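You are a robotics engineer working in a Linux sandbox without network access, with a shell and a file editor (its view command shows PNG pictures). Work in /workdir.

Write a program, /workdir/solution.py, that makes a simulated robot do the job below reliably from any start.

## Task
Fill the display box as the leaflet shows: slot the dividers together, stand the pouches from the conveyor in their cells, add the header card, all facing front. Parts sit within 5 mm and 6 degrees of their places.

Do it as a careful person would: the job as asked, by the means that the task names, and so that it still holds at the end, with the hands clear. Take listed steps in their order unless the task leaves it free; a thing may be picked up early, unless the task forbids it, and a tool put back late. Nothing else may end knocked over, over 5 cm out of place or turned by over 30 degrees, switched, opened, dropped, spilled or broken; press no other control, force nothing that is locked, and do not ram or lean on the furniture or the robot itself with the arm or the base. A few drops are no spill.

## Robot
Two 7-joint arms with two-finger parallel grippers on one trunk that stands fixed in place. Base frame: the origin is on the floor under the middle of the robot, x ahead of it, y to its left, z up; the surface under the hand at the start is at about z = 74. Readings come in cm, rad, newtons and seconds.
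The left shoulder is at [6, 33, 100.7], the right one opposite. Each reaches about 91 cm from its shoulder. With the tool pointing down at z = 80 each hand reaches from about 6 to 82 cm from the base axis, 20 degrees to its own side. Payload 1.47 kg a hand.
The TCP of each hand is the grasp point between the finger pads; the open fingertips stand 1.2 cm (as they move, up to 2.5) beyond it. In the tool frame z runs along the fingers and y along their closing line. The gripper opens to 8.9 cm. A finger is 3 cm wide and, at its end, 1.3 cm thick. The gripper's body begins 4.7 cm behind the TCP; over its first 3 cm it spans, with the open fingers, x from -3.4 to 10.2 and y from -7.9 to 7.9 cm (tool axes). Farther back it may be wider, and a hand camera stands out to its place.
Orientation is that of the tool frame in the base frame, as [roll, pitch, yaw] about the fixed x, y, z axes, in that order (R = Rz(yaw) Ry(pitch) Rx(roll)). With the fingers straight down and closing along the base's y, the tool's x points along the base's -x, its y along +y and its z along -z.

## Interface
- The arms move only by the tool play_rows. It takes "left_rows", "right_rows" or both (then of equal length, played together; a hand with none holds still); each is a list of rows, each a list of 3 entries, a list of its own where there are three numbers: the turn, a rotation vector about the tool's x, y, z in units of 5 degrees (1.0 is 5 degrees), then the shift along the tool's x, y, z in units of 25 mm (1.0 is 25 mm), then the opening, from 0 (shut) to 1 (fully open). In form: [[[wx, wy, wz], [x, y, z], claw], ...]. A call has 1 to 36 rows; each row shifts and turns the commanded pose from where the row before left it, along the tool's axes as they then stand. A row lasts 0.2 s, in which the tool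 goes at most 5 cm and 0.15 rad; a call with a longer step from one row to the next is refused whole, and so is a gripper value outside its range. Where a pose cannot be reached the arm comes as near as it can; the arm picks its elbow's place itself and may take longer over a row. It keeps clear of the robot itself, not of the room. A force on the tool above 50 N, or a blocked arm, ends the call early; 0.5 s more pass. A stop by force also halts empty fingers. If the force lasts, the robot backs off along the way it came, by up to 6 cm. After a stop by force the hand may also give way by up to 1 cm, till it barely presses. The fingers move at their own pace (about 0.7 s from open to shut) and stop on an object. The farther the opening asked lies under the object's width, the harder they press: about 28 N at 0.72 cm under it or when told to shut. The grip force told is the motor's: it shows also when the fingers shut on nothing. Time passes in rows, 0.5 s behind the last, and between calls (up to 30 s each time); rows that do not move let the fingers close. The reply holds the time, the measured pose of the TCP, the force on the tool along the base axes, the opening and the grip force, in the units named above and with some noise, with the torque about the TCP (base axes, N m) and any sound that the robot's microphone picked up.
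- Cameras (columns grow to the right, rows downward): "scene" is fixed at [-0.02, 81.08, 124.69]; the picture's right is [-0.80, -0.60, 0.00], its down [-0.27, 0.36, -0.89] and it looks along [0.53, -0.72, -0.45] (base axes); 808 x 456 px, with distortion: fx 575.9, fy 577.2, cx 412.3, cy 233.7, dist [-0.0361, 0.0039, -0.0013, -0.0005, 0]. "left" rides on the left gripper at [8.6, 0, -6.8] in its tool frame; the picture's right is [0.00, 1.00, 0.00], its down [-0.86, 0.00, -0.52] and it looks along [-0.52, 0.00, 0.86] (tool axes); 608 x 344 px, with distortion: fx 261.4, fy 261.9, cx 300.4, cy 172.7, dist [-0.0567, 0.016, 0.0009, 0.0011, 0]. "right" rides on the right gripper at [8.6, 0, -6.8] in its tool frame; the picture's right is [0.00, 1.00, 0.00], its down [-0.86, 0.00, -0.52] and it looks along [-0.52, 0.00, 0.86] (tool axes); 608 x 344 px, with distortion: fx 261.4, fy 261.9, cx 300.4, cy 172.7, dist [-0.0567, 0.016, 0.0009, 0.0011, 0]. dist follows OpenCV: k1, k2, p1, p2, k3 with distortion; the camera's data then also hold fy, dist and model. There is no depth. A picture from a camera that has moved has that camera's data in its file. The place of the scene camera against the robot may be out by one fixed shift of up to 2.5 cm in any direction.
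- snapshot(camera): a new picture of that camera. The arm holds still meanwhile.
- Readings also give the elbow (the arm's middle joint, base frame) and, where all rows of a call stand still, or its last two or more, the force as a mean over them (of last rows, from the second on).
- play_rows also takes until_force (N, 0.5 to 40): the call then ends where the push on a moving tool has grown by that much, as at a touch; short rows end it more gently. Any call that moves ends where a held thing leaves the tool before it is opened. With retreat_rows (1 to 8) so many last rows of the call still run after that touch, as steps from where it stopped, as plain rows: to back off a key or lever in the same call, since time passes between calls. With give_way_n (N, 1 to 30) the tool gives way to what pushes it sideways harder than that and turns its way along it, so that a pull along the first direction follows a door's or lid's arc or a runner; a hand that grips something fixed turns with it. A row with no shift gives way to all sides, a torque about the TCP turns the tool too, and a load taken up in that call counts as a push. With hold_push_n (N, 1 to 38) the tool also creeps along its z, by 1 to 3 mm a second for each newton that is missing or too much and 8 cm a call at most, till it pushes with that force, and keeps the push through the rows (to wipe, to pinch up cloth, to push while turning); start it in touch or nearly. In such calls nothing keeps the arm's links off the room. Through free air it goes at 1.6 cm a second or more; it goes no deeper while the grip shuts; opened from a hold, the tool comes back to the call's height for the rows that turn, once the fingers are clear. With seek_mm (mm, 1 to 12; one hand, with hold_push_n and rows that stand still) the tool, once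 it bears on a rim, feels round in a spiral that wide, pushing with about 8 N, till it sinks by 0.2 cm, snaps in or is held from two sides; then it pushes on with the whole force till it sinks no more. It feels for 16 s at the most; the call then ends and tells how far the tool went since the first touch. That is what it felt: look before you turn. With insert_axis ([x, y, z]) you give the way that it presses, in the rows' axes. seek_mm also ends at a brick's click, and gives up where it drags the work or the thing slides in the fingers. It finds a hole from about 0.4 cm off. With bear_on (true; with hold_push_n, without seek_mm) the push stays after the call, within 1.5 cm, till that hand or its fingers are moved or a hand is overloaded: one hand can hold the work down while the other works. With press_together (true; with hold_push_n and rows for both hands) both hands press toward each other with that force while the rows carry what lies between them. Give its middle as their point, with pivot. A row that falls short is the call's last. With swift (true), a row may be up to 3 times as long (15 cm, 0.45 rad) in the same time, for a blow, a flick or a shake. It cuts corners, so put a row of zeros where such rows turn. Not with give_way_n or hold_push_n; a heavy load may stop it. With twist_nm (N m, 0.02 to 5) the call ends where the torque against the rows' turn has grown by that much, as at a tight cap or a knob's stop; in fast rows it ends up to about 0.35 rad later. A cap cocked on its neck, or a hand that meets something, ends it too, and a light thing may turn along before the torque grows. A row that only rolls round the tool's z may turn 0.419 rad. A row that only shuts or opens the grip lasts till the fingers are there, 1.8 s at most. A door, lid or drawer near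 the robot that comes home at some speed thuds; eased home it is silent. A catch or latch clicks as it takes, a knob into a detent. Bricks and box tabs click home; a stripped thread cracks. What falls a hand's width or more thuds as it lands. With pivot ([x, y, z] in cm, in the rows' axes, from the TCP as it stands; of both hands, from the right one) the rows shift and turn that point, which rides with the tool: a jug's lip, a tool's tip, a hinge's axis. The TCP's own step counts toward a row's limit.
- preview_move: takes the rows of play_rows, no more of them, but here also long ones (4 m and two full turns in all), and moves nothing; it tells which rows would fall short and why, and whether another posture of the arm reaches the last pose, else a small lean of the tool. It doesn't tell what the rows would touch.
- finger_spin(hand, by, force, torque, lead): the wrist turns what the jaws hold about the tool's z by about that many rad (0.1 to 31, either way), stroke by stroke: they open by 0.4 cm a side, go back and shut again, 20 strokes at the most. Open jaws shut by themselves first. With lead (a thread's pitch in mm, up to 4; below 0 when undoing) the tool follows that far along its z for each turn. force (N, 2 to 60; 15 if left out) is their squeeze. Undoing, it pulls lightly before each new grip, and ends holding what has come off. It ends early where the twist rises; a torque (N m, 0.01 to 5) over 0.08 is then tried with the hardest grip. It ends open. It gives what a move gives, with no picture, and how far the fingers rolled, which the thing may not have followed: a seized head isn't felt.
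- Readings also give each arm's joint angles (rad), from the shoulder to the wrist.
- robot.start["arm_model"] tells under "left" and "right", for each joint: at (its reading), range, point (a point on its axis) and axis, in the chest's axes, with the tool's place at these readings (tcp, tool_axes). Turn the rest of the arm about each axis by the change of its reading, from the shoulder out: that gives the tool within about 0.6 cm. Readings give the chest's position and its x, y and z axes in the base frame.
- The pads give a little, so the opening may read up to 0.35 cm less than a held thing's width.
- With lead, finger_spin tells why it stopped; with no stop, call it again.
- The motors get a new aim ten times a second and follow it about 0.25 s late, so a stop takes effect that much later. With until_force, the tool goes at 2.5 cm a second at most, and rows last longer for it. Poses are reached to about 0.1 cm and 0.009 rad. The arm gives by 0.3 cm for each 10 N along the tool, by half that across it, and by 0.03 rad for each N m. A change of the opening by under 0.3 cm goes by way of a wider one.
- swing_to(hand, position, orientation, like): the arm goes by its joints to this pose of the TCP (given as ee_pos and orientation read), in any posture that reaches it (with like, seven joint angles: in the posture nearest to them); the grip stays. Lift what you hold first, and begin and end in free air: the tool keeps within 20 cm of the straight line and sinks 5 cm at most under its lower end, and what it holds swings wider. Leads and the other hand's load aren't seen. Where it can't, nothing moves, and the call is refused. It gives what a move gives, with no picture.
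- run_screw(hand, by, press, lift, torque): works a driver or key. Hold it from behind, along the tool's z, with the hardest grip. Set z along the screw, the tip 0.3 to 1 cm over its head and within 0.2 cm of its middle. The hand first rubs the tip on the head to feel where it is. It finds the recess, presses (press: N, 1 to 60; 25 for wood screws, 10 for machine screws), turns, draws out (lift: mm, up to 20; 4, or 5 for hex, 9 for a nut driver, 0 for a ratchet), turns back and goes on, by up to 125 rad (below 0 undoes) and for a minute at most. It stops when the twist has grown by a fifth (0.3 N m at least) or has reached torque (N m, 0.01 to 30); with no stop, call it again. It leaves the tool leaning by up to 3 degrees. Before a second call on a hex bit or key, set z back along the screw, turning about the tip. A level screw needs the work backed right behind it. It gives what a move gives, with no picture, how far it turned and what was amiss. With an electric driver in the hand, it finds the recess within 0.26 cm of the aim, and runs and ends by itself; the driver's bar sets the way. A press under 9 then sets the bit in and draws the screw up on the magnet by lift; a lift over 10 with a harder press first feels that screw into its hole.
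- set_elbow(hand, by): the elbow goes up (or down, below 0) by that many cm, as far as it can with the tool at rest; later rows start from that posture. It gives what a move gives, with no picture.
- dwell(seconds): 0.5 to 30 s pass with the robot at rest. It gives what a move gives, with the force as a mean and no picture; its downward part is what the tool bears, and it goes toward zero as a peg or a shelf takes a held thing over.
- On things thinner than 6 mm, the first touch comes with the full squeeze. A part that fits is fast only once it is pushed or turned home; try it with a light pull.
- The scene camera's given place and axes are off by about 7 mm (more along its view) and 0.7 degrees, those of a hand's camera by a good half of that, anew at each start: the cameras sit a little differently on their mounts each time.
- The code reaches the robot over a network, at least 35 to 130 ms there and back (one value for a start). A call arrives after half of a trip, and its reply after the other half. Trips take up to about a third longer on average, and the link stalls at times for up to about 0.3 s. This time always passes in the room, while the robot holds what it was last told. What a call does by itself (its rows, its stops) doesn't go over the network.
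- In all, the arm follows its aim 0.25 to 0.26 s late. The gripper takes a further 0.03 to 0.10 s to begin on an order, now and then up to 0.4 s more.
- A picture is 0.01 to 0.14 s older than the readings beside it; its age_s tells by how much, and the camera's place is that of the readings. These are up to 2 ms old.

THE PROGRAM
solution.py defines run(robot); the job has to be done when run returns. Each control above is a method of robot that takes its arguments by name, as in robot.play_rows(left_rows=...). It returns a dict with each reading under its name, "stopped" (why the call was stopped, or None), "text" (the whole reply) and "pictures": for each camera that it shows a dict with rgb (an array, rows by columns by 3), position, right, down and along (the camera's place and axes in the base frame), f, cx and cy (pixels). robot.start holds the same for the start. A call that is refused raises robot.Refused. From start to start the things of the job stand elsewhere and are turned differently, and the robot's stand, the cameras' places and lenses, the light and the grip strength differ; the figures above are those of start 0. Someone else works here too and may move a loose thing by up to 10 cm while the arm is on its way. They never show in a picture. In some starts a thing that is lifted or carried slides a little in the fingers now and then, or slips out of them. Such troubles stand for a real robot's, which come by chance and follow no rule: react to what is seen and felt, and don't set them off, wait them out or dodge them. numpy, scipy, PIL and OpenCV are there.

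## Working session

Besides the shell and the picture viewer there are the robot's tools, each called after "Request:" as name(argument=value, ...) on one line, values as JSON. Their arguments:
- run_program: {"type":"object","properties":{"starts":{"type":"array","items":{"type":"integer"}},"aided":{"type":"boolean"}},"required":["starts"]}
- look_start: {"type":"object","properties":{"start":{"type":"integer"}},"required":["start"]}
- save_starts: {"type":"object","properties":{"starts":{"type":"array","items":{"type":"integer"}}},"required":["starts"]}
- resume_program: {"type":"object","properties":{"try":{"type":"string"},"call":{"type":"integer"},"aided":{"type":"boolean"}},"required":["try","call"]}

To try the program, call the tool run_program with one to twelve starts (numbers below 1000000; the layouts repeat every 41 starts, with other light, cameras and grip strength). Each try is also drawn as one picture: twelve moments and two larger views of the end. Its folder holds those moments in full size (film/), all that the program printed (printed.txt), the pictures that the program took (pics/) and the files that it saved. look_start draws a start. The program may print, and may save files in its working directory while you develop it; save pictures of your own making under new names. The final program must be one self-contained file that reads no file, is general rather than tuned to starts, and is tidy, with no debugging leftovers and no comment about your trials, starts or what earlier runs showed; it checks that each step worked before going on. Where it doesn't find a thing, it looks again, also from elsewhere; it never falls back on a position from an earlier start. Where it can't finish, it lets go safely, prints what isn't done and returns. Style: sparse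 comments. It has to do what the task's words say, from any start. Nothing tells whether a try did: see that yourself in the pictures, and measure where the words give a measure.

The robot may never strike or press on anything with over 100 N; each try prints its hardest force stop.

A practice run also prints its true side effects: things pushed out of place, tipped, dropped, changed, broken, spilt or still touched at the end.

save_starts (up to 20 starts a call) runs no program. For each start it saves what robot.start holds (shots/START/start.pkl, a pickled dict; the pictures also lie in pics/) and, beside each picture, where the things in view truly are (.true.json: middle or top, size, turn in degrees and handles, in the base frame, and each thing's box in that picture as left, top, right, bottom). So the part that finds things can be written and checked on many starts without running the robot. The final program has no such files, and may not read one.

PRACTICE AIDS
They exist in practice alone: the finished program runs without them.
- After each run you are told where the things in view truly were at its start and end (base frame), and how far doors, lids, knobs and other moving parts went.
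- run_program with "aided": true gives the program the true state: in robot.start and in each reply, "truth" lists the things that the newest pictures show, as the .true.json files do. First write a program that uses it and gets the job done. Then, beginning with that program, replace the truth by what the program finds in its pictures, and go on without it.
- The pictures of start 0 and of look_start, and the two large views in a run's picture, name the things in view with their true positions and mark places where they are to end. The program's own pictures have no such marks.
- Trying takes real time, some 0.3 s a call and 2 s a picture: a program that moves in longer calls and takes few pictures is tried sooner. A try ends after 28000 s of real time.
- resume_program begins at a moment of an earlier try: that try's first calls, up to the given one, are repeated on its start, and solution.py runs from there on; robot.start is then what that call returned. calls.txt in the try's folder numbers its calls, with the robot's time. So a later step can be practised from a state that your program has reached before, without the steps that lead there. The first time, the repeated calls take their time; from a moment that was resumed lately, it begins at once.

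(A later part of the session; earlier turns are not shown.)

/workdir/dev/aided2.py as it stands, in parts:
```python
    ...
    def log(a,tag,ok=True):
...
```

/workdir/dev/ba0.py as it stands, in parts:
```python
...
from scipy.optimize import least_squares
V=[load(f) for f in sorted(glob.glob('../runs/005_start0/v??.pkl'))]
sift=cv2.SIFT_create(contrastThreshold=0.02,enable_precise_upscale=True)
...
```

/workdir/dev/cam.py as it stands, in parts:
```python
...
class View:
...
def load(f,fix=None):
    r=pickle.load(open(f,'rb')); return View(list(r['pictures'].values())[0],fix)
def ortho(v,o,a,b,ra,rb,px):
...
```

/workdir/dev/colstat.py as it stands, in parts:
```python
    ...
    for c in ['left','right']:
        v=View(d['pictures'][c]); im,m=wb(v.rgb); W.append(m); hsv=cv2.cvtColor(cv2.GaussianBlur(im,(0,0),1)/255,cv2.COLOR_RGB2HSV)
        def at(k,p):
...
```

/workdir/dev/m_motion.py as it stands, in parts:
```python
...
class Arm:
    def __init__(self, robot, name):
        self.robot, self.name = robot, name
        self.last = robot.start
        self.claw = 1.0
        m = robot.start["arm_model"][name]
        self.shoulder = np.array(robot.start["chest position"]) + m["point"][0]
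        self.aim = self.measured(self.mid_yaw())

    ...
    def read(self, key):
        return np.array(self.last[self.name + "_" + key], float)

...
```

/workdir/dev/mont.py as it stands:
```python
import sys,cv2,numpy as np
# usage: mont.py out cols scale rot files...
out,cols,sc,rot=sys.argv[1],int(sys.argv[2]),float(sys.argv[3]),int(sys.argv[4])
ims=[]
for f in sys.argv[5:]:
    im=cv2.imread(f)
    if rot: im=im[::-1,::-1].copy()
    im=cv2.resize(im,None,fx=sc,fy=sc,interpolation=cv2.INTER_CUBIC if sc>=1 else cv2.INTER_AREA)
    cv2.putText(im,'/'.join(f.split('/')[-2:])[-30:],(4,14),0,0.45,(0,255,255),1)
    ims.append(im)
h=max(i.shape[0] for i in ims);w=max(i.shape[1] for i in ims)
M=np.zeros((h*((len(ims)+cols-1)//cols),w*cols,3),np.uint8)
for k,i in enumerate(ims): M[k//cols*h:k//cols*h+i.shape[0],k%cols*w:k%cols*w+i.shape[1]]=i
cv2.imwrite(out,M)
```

View /tmp/m.png

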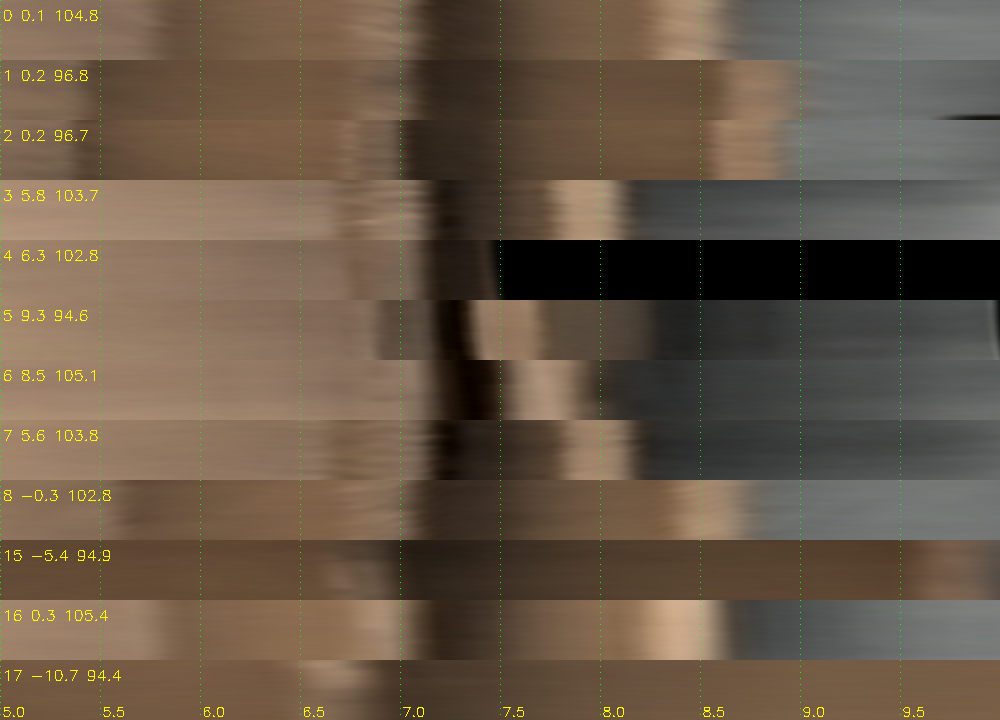

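```bash
cd /workdir && cat > src/a_shape.py <<'E'
"""Fills the display box: dividers, nine pouches, header card. Lengths in cm, angles in degrees."""
import itertools

import cv2
import numpy as np
from scipy.optimize import least_squares
from scipy.spatial.transform import Rotation as Rot

EYE3 = np.eye(3)
UP = EYE3[2]
DOWN = np.diag([-1.0, 1.0, -1.0])
SIGNS = np.array(list(itertools.product((-1.0, 1.0), repeat=3)))
FLAVOURS = ("teal", "yellow", "red")
TABLE = 74.0
FULL_OPEN = 8.9


def turn(axis, degrees):
    return Rot.from_euler(axis, degrees, degrees=True).as_matrix()


def spun(vector):
    return Rot.from_rotvec(vector, degrees=True).as_matrix()


def wrap(degrees):
    return (degrees + 180.0) % 360.0 - 180.0


def unit(v):
    return v / np.linalg.norm(v, axis=-1, keepdims=True)


def angle_between(Ra, Rb):
    return float(np.degrees(Rot.from_matrix(Ra.T @ Rb).magnitude()))


class Blocks:
    """A set of oriented boxes."""

    def __init__(self, centre, half, axes):
        self.centre, self.half, self.axes = centre, half, axes

    @staticmethod
    def spanning(*spans):
        """From (x0, x1, y0, y1, z0, z1) tuples."""
        s = np.array(spans, float).reshape(-1, 3, 2)
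        return Blocks(s.mean(2), np.abs(s[..., 1] - s[..., 0]) / 2, np.tile(EYE3, (len(s), 1, 1)))

    @staticmethod
    def joined(sets):
        sets = list(sets) + [Blocks.spanning()]
        return Blocks(*(np.concatenate([getattr(s, k) for s in sets]) for k in ("centre", "half", "axes")))

    def placed(self, p, R):
        """At one pose, or copied to each of a stack of poses."""
        p, R = np.reshape(p, (-1, 1, 3)), np.reshape(R, (-1, 1, 3, 3))
        centre = p + (R @ self.centre[..., None])[..., 0]
        return Blocks(centre.reshape(-1, 3), np.tile(self.half, (len(p), 1)), (R @ self.axes).reshape(-1, 3, 3))

    def corners(self):
        return self.centre[:, None] + (SIGNS * self.half[:, None]) @ self.axes.transpose(0, 2, 1)

    def gaps(self, other, far=3.0):
        """For each box, a lower bound of its distance to the other set (separating axes)."""
        reach = [(np.abs(b.axes) @ b.half[..., None])[..., 0] for b in (self, other)]
        apart = np.abs(self.centre[:, None] - other.centre) - reach[0][:, None] - reach[1]
        i, j = np.nonzero(apart.max(2) < far)
        A, B = self.axes[i].transpose(0, 2, 1), other.axes[j].transpose(0, 2, 1)
        crossed = np.cross(A[:, :, None], B[:, None]).reshape(-1, 9, 3)
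        lines = np.concatenate([A, B, crossed / (np.linalg.norm(crossed, axis=2, keepdims=True) + 1e-9)], 1)
        gap = np.abs(lines @ (self.centre[i] - other.centre[j])[..., None])
        gap -= np.abs(lines @ self.axes[i]) @ self.half[i][..., None]
        gap -= np.abs(lines @ other.axes[j]) @ other.half[j][..., None]
        gap = np.where(np.abs(lines).sum(2) > 0.9, gap[..., 0], -np.inf).max(1, initial=-np.inf)
        out = np.full(len(self.centre), far)
        np.minimum.at(out, i, gap)
        return out

    def entry(self, k, origin, rays):
        """How far along each ray box k begins; inf where it is missed."""
        o, d = (origin - self.centre[k]) @ self.axes[k], rays @ self.axes[k]
        d = np.where(np.abs(d) < 1e-9, 1e-9, d)
        near = ((-np.sign(d) * self.half[k] - o) / d).max(-1)
        far = ((np.sign(d) * self.half[k] - o) / d).min(-1)
        return np.where((near <= far) & (far > 0), np.maximum(near, 0), np.inf)


def cuboid(*span):
    return Blocks.spanning(span).corners()[0]
E
cat > src/c_see.py <<'E'
HUES = {"card": (18, 31.5, 0.2, 0.7), "yellow": (31.5, 62, 0.36, 1.0),
        "red": (-16, 11, 0.3, 1.0), "teal": (165, 203, 0.25, 1.0)}
OPPONENT = {"card": (1, 0, -1), "yellow": (0.5, 0.5, -1), "red": (1, -1, 0), "teal": (-1, 0.5, 0.5)}


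def white_balanced(rgb):
    image = rgb.astype(np.float32)
    pixels = image[::3, ::3].reshape(-1, 3)
    pixels = pixels[(pixels.min(1) > 40) & (pixels.max(1) < 245)]
    tints, cast = np.log(pixels[:, [0, 2]] / pixels[:, 1:2]), np.zeros(2)
    for radius in (0.3, 0.15, 0.08):
        grey = tints[np.linalg.norm(tints - cast, axis=1) < radius]
        if len(grey) > 200:
            cast = np.median(grey, axis=0)
    return image / np.exp([cast[0], 0, cast[1]]).astype(np.float32)


def sample(image, uv):
    flat = np.reshape(uv, (-1, 2)).astype(np.float32)
    grid = np.resize(flat, (len(flat) // 1000 + 1, 1000, 2))
    values = cv2.remap(image, grid, None, cv2.INTER_LINEAR, borderMode=cv2.BORDER_REPLICATE)
    return values.ravel()[:len(flat)].reshape(np.shape(uv)[:-1])


class Picture:
    """A hand camera's picture; mount is that camera's shared correction (shift, turn)."""

    def __init__(self, shot, mount, hand=None):
        u, _, vt = np.linalg.svd(np.array([shot["right"], shot["down"], shot["along"]]).T)
        self.given = np.array(shot["position"], float), u @ vt
        self.mount, self.hand = mount, hand
        self.focal = np.array([shot["f"], shot.get("fy", shot["f"])])
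        self.centre = np.array([shot["cx"], shot["cy"]])
        self.dist = np.array(shot.get("dist", np.zeros(5)), float)
        image = white_balanced(shot["rgb"])
        self.size = np.array(image.shape[1::-1])
        hue, saturation, value = cv2.split(cv2.cvtColor(cv2.GaussianBlur(image, (0, 0), 0.7) / 255, cv2.COLOR_RGB2HSV))
        hue = (hue + 60) % 360 - 60
        self.mask, self.tint = {}, {}
        for name, (h0, h1, s0, s1) in HUES.items():
            inside = (hue > h0) & (hue <= h1) & (saturation > s0) & (saturation <= s1) & (value > 0.13)
            self.mask[name] = cv2.GaussianBlur(inside.astype(np.float32), (0, 0), 0.8)
            self.tint[name] = image @ np.array(OPPONENT[name], np.float32)
        self.depth = np.full(image.shape[:2], np.inf, np.float32)
        self.known = {name: np.zeros(image.shape[:2], np.float32) for name in HUES}

    def frame(self):
        p, R = self.given
        return p + R @ self.mount[:3], R @ spun(self.mount[3:])

    def project(self, points):
        """Pixels of the points, and their distances."""
        p, R = self.frame()
        q = (points - p) @ R
        z = np.maximum(q[..., 2], 0.5)
        x, y = q[..., 0] / z, q[..., 1] / z
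        k1, k2, p1, p2, k3 = self.dist
        r = np.minimum(x * x + y * y, 2.5)
        g = 1 + r * (k1 + r * (k2 + r * k3))
        uv = np.stack([x * g + 2 * p1 * x * y + p2 * (r + 2 * x * x), y * g + p1 * (r + 2 * y * y) + 2 * p2 * x * y], -1)
        return uv * self.focal + self.centre, np.linalg.norm(q, axis=-1)

    def rays(self, uv):
        K = np.array([[self.focal[0], 0, self.centre[0]], [0, self.focal[1], self.centre[1]], [0, 0, 1]])
        flat = cv2.undistortPoints(np.reshape(uv, (-1, 1, 2)).astype(float), K, self.dist).reshape(-1, 2)
        return unit(np.c_[flat, np.ones(len(flat))] @ self.frame()[1].T).reshape(np.shape(uv)[:-1] + (3,))

    def shows(self, uv, distance, margin=3):
        """Whether points are in the picture and not behind anything known."""
        inside = ((uv > margin) & (uv < self.size - 1 - margin)).all(-1)
        at = np.clip(uv, 0, self.size - 1).astype(int)
        return inside & (distance < self.depth[at[..., 1], at[..., 0]] + 0.8)

    def edge_offsets(self, colour, uv, normal, reach):
        """Along each outward normal, where the colour ends (px), and whether it clearly does."""
        s = np.arange(-reach - 3, reach + 3.01, 0.5)
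        lines = uv[:, None] + s[:, None] * normal[:, None]
        side = normal[:, None, ::-1] * [1, -1]
        tint = sum(sample(self.tint[colour], lines + k * side) for k in (-1, 0, 1)) / 3
        mask = sample(self.mask[colour], lines)
        fall = tint[:, 4:-8] - tint[:, 8:-4]
        bounded = (np.maximum(mask[:, 3:-9], mask[:, 1:-11]) > 0.5) & (mask[:, 12:] < 0.35)
        s = s[6:-6]
        k = np.argmax(fall * bounded * np.exp(-(s / reach) ** 2), 1)
        rows = np.arange(len(uv))
        found = bounded[rows, k] & (fall[rows, k] > 6)
        weight = np.maximum(fall - 0.6 * fall[rows, k][:, None], 0) * (np.abs(s - s[k][:, None]) <= 2) + 1e-9
        return (weight * s).sum(1) / weight.sum(1), found


def outline(picture, points, spacing=4.0):
    """Points along the silhouette of a convex body, with their outward normals in the picture."""
    p, R = picture.frame()
    q = (points - p) @ R
    flat = q[:, :2] / np.maximum(q[:, 2:], 0.5) * picture.focal
    ring = cv2.convexHull(flat.astype(np.float32), returnPoints=False)[:, 0]
    a, b = ring, np.roll(ring, -1)
    ends = np.cumsum(np.linalg.norm(flat[b] - flat[a], axis=1))
    at = np.arange(spacing / 2, ends[-1], max(spacing, ends[-1] / 400))
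    k = np.searchsorted(ends, at)
    share = 1 - (ends[k] - at) / np.diff(ends, prepend=0)[k]
    za, zb = np.maximum(q[a[k], 2], 0.5), np.maximum(q[b[k], 2], 0.5)
    share = share * za / (share * za + (1 - share) * zb)
    edge = points[b[k]] - points[a[k]]
    on = points[a[k]] + share[:, None] * edge
    along = unit(picture.project(on + 0.01 * edge)[0] - picture.project(on)[0] + 1e-12)
    return on, along[:, ::-1] * [1, -1]
E
cat > dev/fitdims.py <<'E'
import pickle,glob
exec(open('src/a_shape.py').read()+open('src/c_see.py').read())
mount=np.array([-2.126e-01,3.631e-01,1.325e-01,*np.degrees([-4.000e-03,1.800e-03,1.070e-02])]); print(mount)
P=[Picture(list(pickle.load(open(f,'rb'))['pictures'].values())[0],mount) for f in sorted(glob.glob('runs/005_start0/v??.pkl'))]
def bodies(d):
    return [cuboid(-7.2-d[0],8+d[0],-12.8-d[1],12.8+d[1],0,5.8+d[2]),cuboid(7.7,8+d[0],-12.8-d[1],12.8+d[1],0,7.5+d[3])]
def run(P,free,sz=1):
  x=np.zeros(14); x[6:10]=[37,5,74,0]
  sig=np.array([.5]*3+[.6]*3+[9,9,sz,9]+[free]*4); x0=x.copy()
  for reach in (12,6,3,3):
    mount[:]=x[:6]; M=[]; R=turn('z',x[9]); B=bodies(x[10:])
    for pic in P:
        W=[b@R.T+x[6:9] for b in B]
        for k in (0,1):
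            on,n=outline(pic,W[k]); uv,d=pic.project(on); loc=(on-x[6:9])@R
            ok=pic.shows(uv,d,6)&~((loc[:,0]<-7)&(loc[:,2]<5.5))
            o=Blocks.spanning([(-7.2,8,-12.8,12.8,0,5.8),(7.7,8,-12.8,12.8,0,7.5)][1-k]).placed(x[6:9],R)
            ok&=np.isinf(o.entry(0,pic.frame()[0],pic.rays(uv+3*n)))
            off,f=pic.edge_offsets('card',uv,n,reach); ok&=f
            lo,hi=B[k].min(0),B[k].max(0)
            M.append((pic,k,((loc-lo)/(hi-lo))[ok],(uv+off[:,None]*n)[ok],n[ok]))
    def res(x):
        mount[:]=x[:6]; R=turn('z',x[9]); B=bodies(x[10:])
        return np.concatenate([((pic.project((B[k].min(0)+s*np.ptp(B[k],axis=0))@R.T+x[6:9])[0]-t)*n).sum(1) for pic,k,s,t,n in M]+[(x-x0)/sig])
    r=least_squares(res,x,loss='soft_l1' if reach>4 else 'cauchy',f_scale=0.6 if reach<4 else 1); x=r.x
  print(x.round(3).tolist(),len(r.fun),np.median(abs(r.fun)).round(3))
run(P,1); run(P,1,1e-3); run(P,1e-3); run(P,1e-3,1e-3)
for s in ([1,6,9,14],[0,4,8,16],[1,10,6],[2,5,9,15]): run([P[i] for i in s],1e-3); run([P[i] for i in s],1e-3,.01)
E
time python3 dev/fitdims.py
```

```text
[-0.2126      0.3631      0.1325     -0.22918312  0.1031324   0.61306484]
[-0.268, 0.37, 0.123, -0.194, 0.217, 0.506, 36.955, 5.082, 74.407, 0.039, -0.021, -0.033, -0.315, -0.559] 3808 0.15
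[-0.267, 0.353, 0.13, -0.214, 0.216, 0.508, 36.95, 5.082, 74.0, 0.038, -0.024, -0.031, 0.078, -0.154] 3817 0.146
[-0.269, 0.369, 0.119, -0.196, 0.219, 0.505, 36.954, 5.082, 74.381, 0.041, -0.02, -0.031, -0.289, -0.53] 3788 0.146
[-0.267, 0.352, 0.129, -0.214, 0.216, 0.508, 36.95, 5.082, 74.0, 0.038, -0.023, -0.029, 0.075, -0.155] 3820 0.146
[-0.218, 0.613, -0.069, 0.004, 0.091, 0.548, 36.903, 5.089, 74.402, -0.041, -0.113, -0.064, 0.0, -0.0] 820 0.209
[-0.234, 0.385, 0.215, -0.13, 0.108, 0.653, 36.973, 5.098, 73.865, -0.141, -0.074, -0.082, 0.237, -0.0] 829 0.125
[-0.172, 0.443, 0.097, -0.079, -0.002, 0.626, 36.916, 5.086, 74.097, -0.153, -0.044, 0.0, 0.0, -0.0] 666 0.08
[-0.173, 0.443, 0.106, -0.073, -0.003, 0.637, 36.916, 5.085, 74.088, -0.162, -0.044, 0.0, 0.0, -0.0] 666 0.081
[-0.205, 0.612, -0.164, 0.154, 0.11, 1.087, 36.902, 5.087, 74.255, -0.517, -0.0, 0.0, 0.0, -0.0] 779 0.172
[-0.205, 0.611, -0.162, 0.153, 0.112, 1.082, 36.902, 5.087, 74.253, -0.513, -0.0, 0.0, 0.0, -0.0] 779 0.175
[-0.279, 0.113, 0.466, -0.228, 0.175, 0.634, 36.95, 5.073, 73.616, -0.121, -0.008, -0.0, 0.0, -0.22] 970 0.134
[-0.281, 0.427, -0.015, -0.203, 0.186, 0.631, 36.947, 5.073, 74.0, -0.115, -0.023, -0.019, 0.211, -0.0] 968 0.129
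real	0m26.743s
user	0m46.896s
sys	0m0.375s
```

```bash
cd /workdir && python3 dev/mont.py /tmp/m.png 2 1.5 0 runs/005_start0/v{08,09,10,13,16,17}.png
```

```text
(no output)
```

View /tmp/m.png

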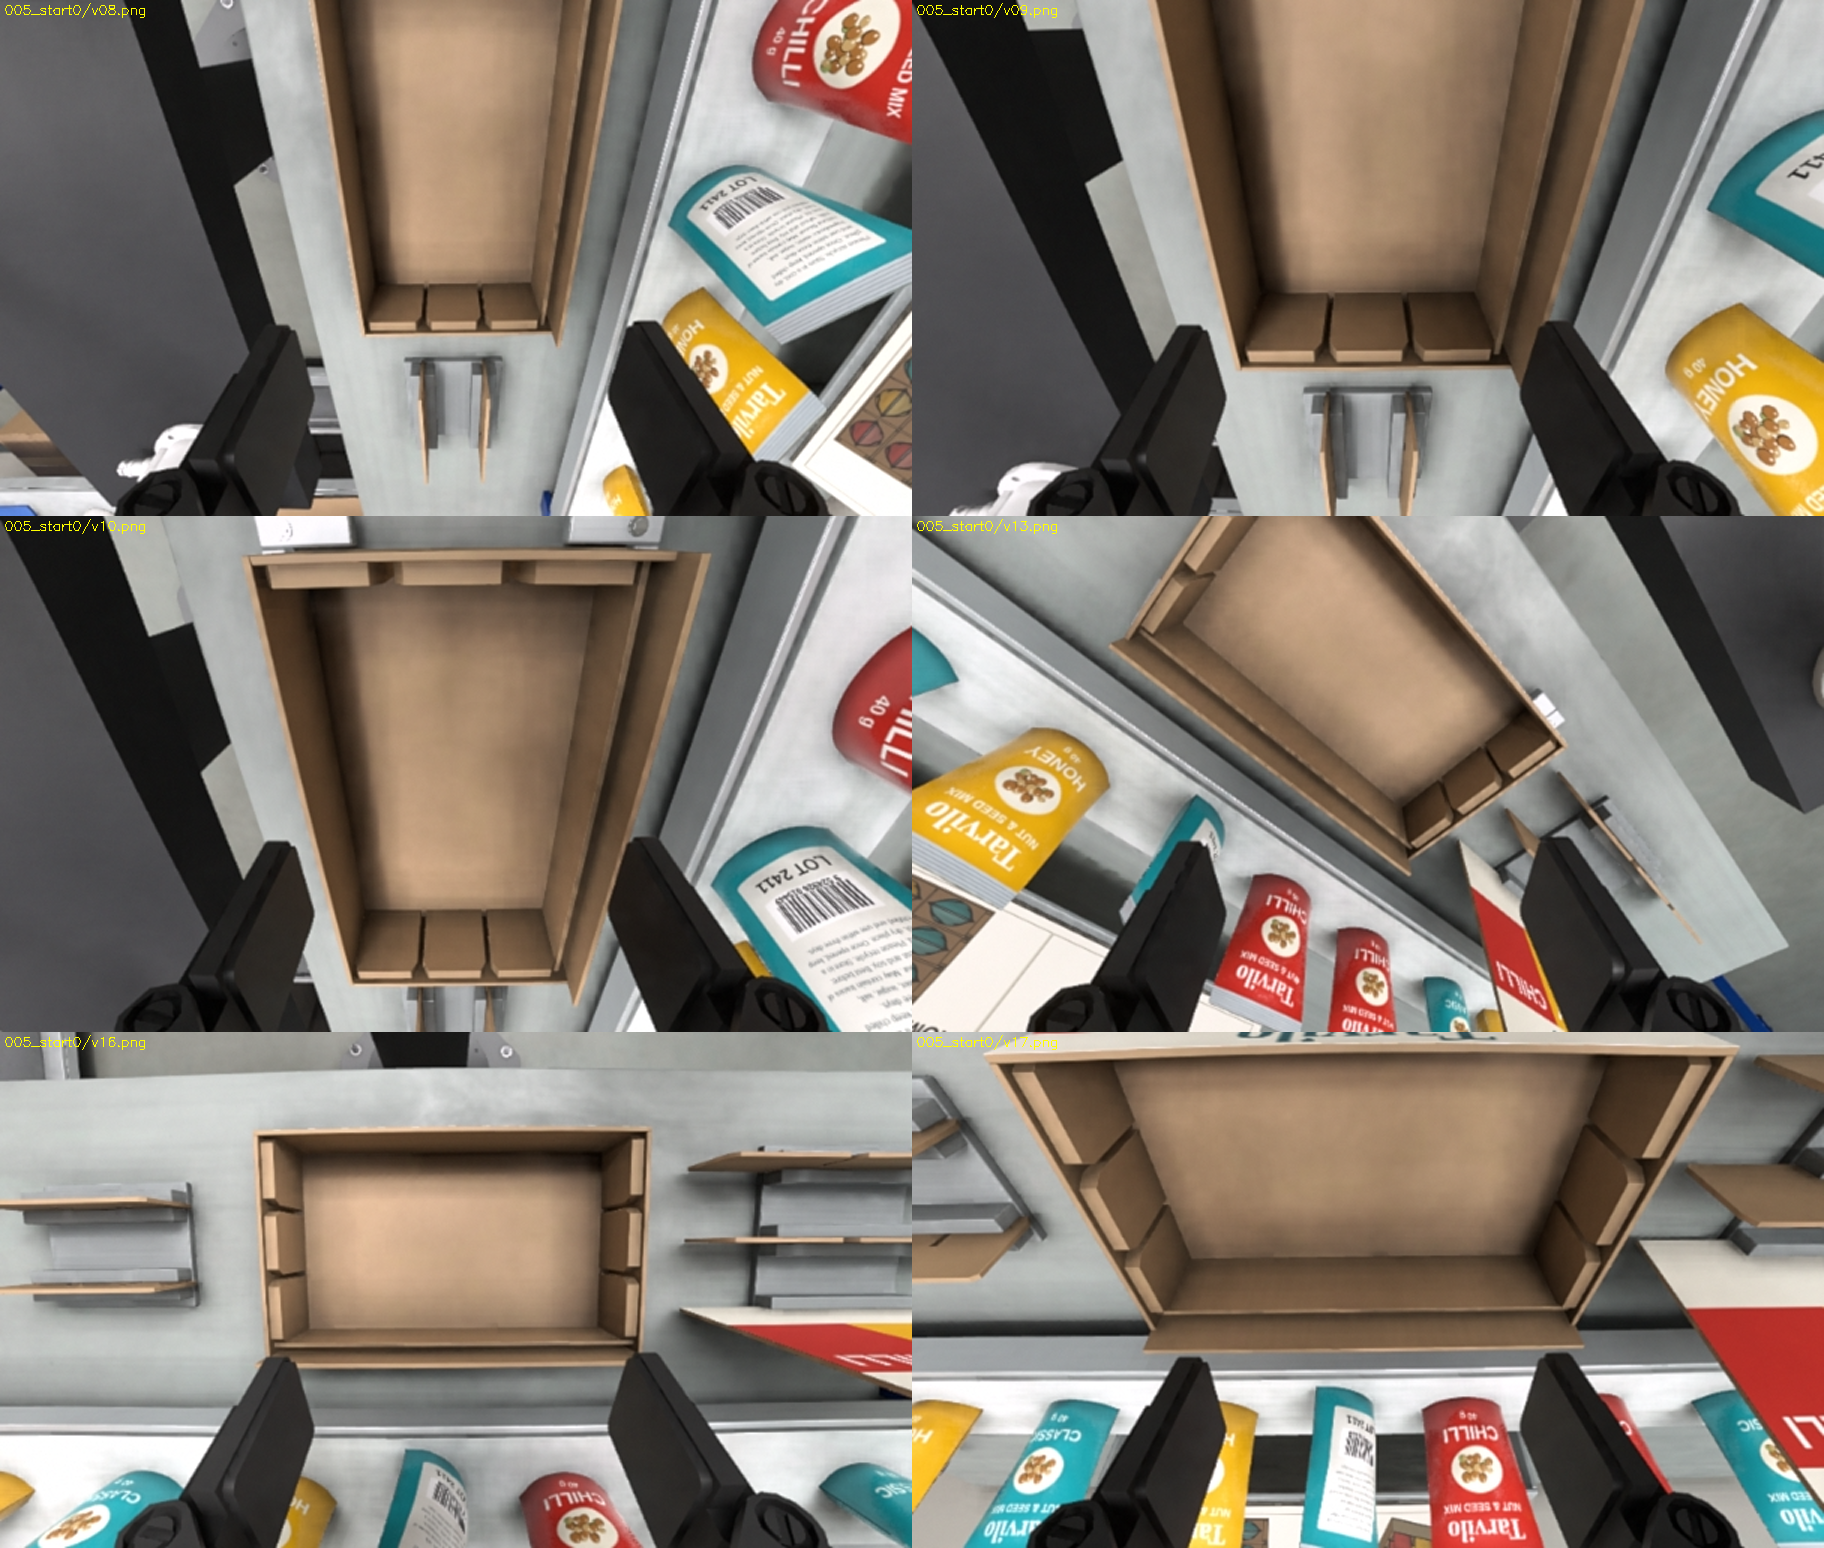

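```bash
cd /workdir && cat > dev/o1.py <<'E'
import sys; sys.path.insert(0,'dev')
from cam import *
fix=np.array([-.267,.352,.129,*np.radians([-.214,.216,.508])])
V=lambda i:load(f'runs/005_start0/v{i:02d}.pkl',fix)
def R7(n): return load(f'runs/007_start0/{n}.pkl')
X,Y=36.95,5.08
a=ortho(V(16),[X,Y,80],[1,0,0],[0,1,0],(6,26),(-6,6),24)
b=ortho(V(6),[X,Y,80],[1,0,0],[0,1,0],(6,26),(-6,6),24)
c=ortho(R7('pover0'),[X,Y,80],[1,0,0],[0,1,0],(10,30),(-24,-12),24)
d=ortho(V(16),[X,Y,76],[1,0,0],[0,1,0],(-10,10),(-34,-10),24)
e=ortho(V(0),[X,Y,76],[1,0,0],[0,1,0],(-10,10),(18,42),24)
f=ortho(V(6),[X,Y,75],[1,0,0],[0,1,0],(-10,10),(-3,21),24)
g=ortho(V(16),[X+12.3,Y,0],[0,1,0],[0,0,-1],(-10,10),(-83,-73),24)
h=ortho(V(13),[X+5.9,Y+30.5,0],[0,1,0],[0,0,-1],(-14,6),(-84,-74),24)
i=ortho(V(17),[X+12.3,Y,0],[0,1,0],[0,0,-1],(-10,10),(-83,-73),24)
cv2.imwrite('/tmp/m.png',np.vstack([np.hstack([a,b,c]),np.hstack([d,e,f]),np.hstack([g,h,i])]))
E
python3 dev/o1.py
```

```text
(no output)
```

View /tmp/m.png

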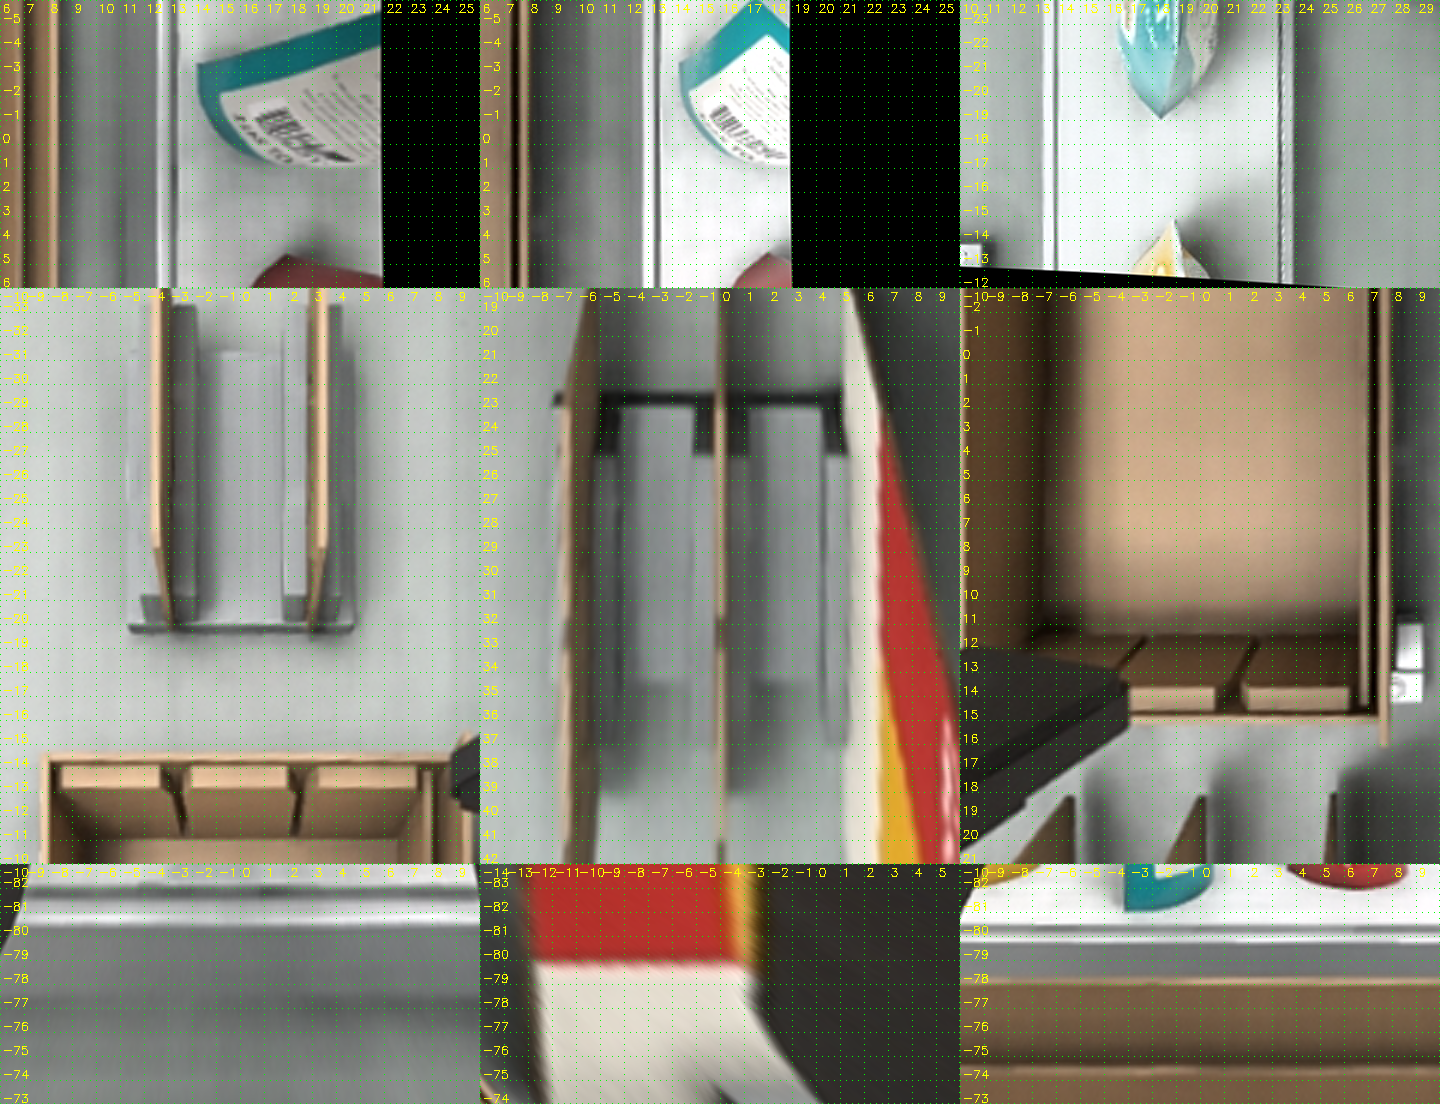

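```bash
cd /workdir && cat > dev/fitpouch.py <<'E'
import pickle,glob,json,os
os.environ['OMP_NUM_THREADS']='1'; os.environ['OPENBLAS_NUM_THREADS']='1'
exec(open('src/a_shape.py').read()+open('src/c_see.py').read())
mount=np.array([-.267,.352,.129,-.214,.216,.508])
P=[Picture(list(pickle.load(open(f,'rb'))['pictures'].values())[0],mount) for f in sorted(glob.glob('runs/005_start0/v??.pkl'))]
T=[((54.8,22.5),-82,'red'),((54.9,12.7),-87,'red'),((53.7,3.6),39,'teal'),((55,-6.5),-97,'yellow'),((54.8,-17.5),-90,'teal')]
Z=np.array([0,.8,2,3.5,5,6.5,8,9.2,10.2])
def hull(s):
    t,w,a,top=s[:9],s[9:18],s[18],s[19]
    z=Z.copy(); z[-1]=top; u=np.sin(np.linspace(-1,1,15)*1.2)/np.sin(1.2)
    return np.array([[sg*t[k]*max(1-v*v,0)**a,w[k]*v,z[k]] for k in range(9) for v in u for sg in(-1,1)])
s0=np.r_[[1.7,1.7,1.7,1.6,1.4,1.1,.7,.35,.05],[3.5]*9,1,10.2]
x=np.r_[s0,np.array([[*c,y+90] for c,y,_ in T]).ravel()]; x0=x.copy()
sig=np.r_[[.3]*9,[.2]*9,.4,.4,[.1,.1,2]*5]
def W(x,i): 
    q=x[20+3*i:23+3*i]; return hull(x[:20])@turn('z',q[2]).T+[q[0],q[1],80]
from scipy.spatial import cKDTree
for reach in (10,6,4,3,3,3):
    M=[]
    for pic in P:
        for i,t in enumerate(T):
            w=W(x,i); on,n=outline(pic,w,3); 
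            if not len(on): continue
            uv,d=pic.project(on); ok=pic.shows(uv,d,6)
            if ok.sum()<5: continue
            off,f=pic.edge_offsets(t[2],uv,n,reach); ok&=f
            gray=sample(np.ascontiguousarray(pic.tint['card']),uv)
            ok&=~((uv[:,1]>195)&(np.abs(np.abs(uv[:,0]-300)-160)<80))
            dd,ii=cKDTree(w).query(on[ok],k=2); wt=1/(dd+1e-6); wt/=wt.sum(1,keepdims=True)
            M.append((pic,i,ii,wt,on[ok]-(w[ii]*wt[...,None]).sum(1),(uv+off[:,None]*n)[ok],n[ok]))
    def res(x):
        Ws=[W(x,i) for i in range(5)]
        return np.concatenate([((pic.project((Ws[i][ii]*wt[...,None]).sum(1)+e)[0]-t)*n).sum(1) for pic,i,ii,wt,e,t,n in M if len(t)])
    for it in range(2):
        r=res(x); J=np.array([(res(x+1e-3*e)-r)/1e-3 for e in np.eye(len(x))]).T
        w=1/(1+(r/(reach/4))**2)
        D=np.zeros((14,len(x)))
        for k in range(7): D[k,k:k+3]=[5,-10,5]; D[7+k,9+k:12+k]=[10,-20,10]
        H=J.T@(w[:,None]*J)+np.diag(sig**-2.)+D.T@D; x=x-np.linalg.solve(H,J.T@(w*r)+(x-x0)/sig**2+D.T@D@x)
    print(len(r),np.median(abs(r)).round(2))
print(x[:9].round(2),x[9:18].round(2),x[18:20].round(2),x[20:].round(2))
# unwrap textures
out=[]
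for i,k,side in[(1,16,-1),(1,17,-1),(3,13,-1),(2,8,1),(0,0,-1)]:
    q=x[20+3*i:23+3*i]; y,z=np.meshgrid(np.arange(-4,4,1/40),np.arange(12,-.5,-1/40))
    t=np.interp(z,Z,x[:9])*np.maximum(1-(y/3.5)**2,0)**x[18]
    uv=P[k].project(np.stack([side*t,y*side,z],-1)@turn('z',q[2]).T+[q[0],q[1],80])[0].astype(np.float32)
    im=cv2.remap(cv2.imread(f'runs/005_start0/v{k:02d}.png'),uv,None,cv2.INTER_CUBIC); im[::40,::4]=(0,255,0); im[::4,::40]=(0,255,0); out.append(im)
cv2.imwrite('/tmp/m.png',np.hstack(out))
E
time python3 dev/fitpouch.py
```

```text
2052 0.46
2003 0.38
1984 0.37
1964 0.35
1960 0.34
1952 0.35
[1.76 1.85 1.95 1.73 1.33 1.03 0.55 0.27 0.07] [3.06 2.83 2.65 2.62 2.74 3.04 3.27 3.4  3.51] [0.78 9.65] [ 54.71  22.56   7.71  54.78  12.71   2.43  53.62   3.71 129.22  54.93
  -6.4   -6.91  54.78 -17.42   3.69]
real	0m8.875s
user	0m8.427s
sys	0m0.424s
```

View /tmp/m.png

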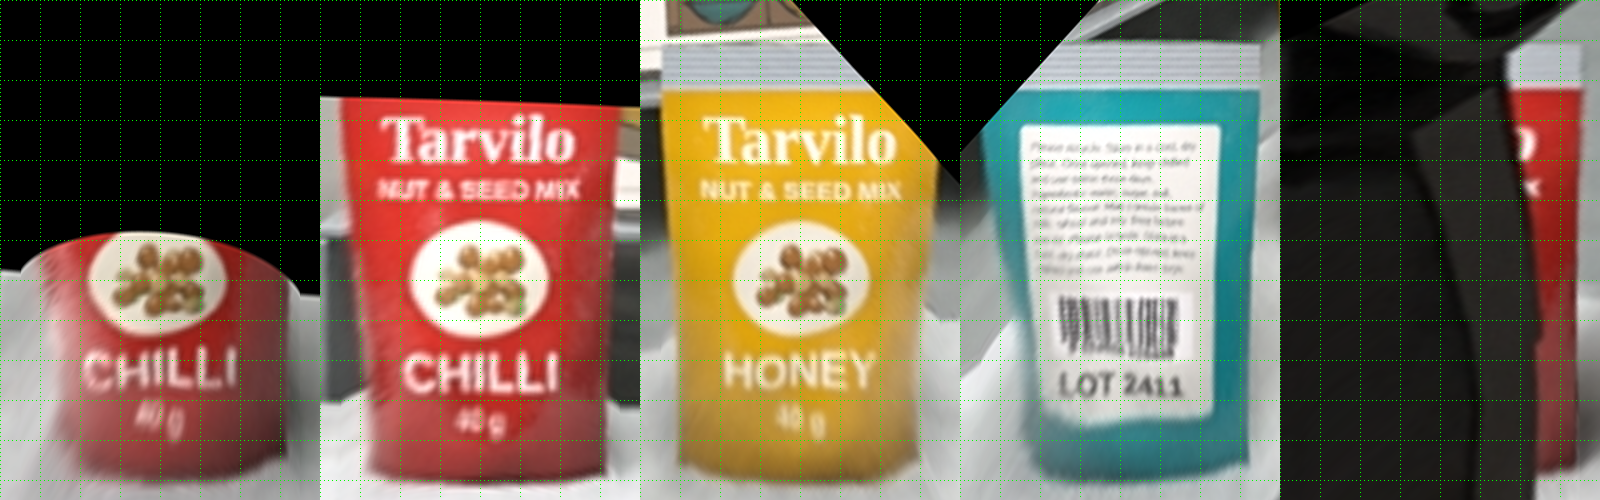

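```bash
cd /workdir && cat > dev/o1.py <<'E'
import sys; sys.path.insert(0,'dev')
from cam import *
import glob
fix=np.array([-.267,.352,.129,*np.radians([-.214,.216,.508])])
X,Y=36.95,5.08
S=View(pickle.load(open('shots/0/start.pkl','rb'))['pictures']['left'],fix)
print(glob.glob('runs/004_start0/*.pkl'))
up=np.array([np.sin(.045),0,np.cos(.045)])
a=ortho(S,[X+5.9,Y+30.5,83.8],[0,-1,0],-up,(-14,14),(-10,10),25)
b=ortho(S,[X-5.5-.15,Y+30.5,77.55],[0,-1,0],[0,0,-1],(-14,14),(-4,4),25)
H=load('runs/007_start0/hovr0.pkl',fix); 
r=pickle.load(open('runs/007_start0/hovr0.pkl','rb')); t=[t for t in r['truth'] if 'short' in t['name']]; print(t, list(r['pictures']))
t=max(t,key=lambda t:t['centre'][2])
c=ortho(H,t['centre'],[1,0,0],[0,0,-1],(-8,8),(-4,4),43.75)
cv2.imwrite('/tmp/m.png',np.vstack([a,b,c]))
E
python3 dev/o1.py
```

```text
['runs/004_start0/box0.pkl', 'runs/004_start0/box2.pkl', 'runs/004_start0/leaf6.pkl', 'runs/004_start0/leaf2.pkl', 'runs/004_start0/box3.pkl', 'runs/004_start0/leaf1.pkl', 'runs/004_start0/leaf4.pkl', 'runs/004_start0/box1.pkl', 'runs/004_start0/short0.pkl', 'runs/004_start0/leaf5.pkl', 'runs/004_start0/long0.pkl', 'runs/004_start0/long1.pkl', 'runs/004_start0/leaf0.pkl', 'runs/004_start0/box4.pkl', 'runs/004_start0/leaf3.pkl', 'runs/004_start0/short1.pkl']
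[{'name': 'short divider strip', 'centre': [36.9, 9.0, 83.9], 'size': [13.5, 0.3, 5.5], 'yaw': 0.0, 'tilt': 0, 'foot_top_z': [81.1, 86.6]}, {'name': 'short divider strip', 'centre': [40.0, -22.0, 77.6], 'size': [13.5, 0.3, 5.5], 'yaw': -90.0, 'tilt': 0, 'foot_top_z': [74.8, 80.3]}] ['left']
```

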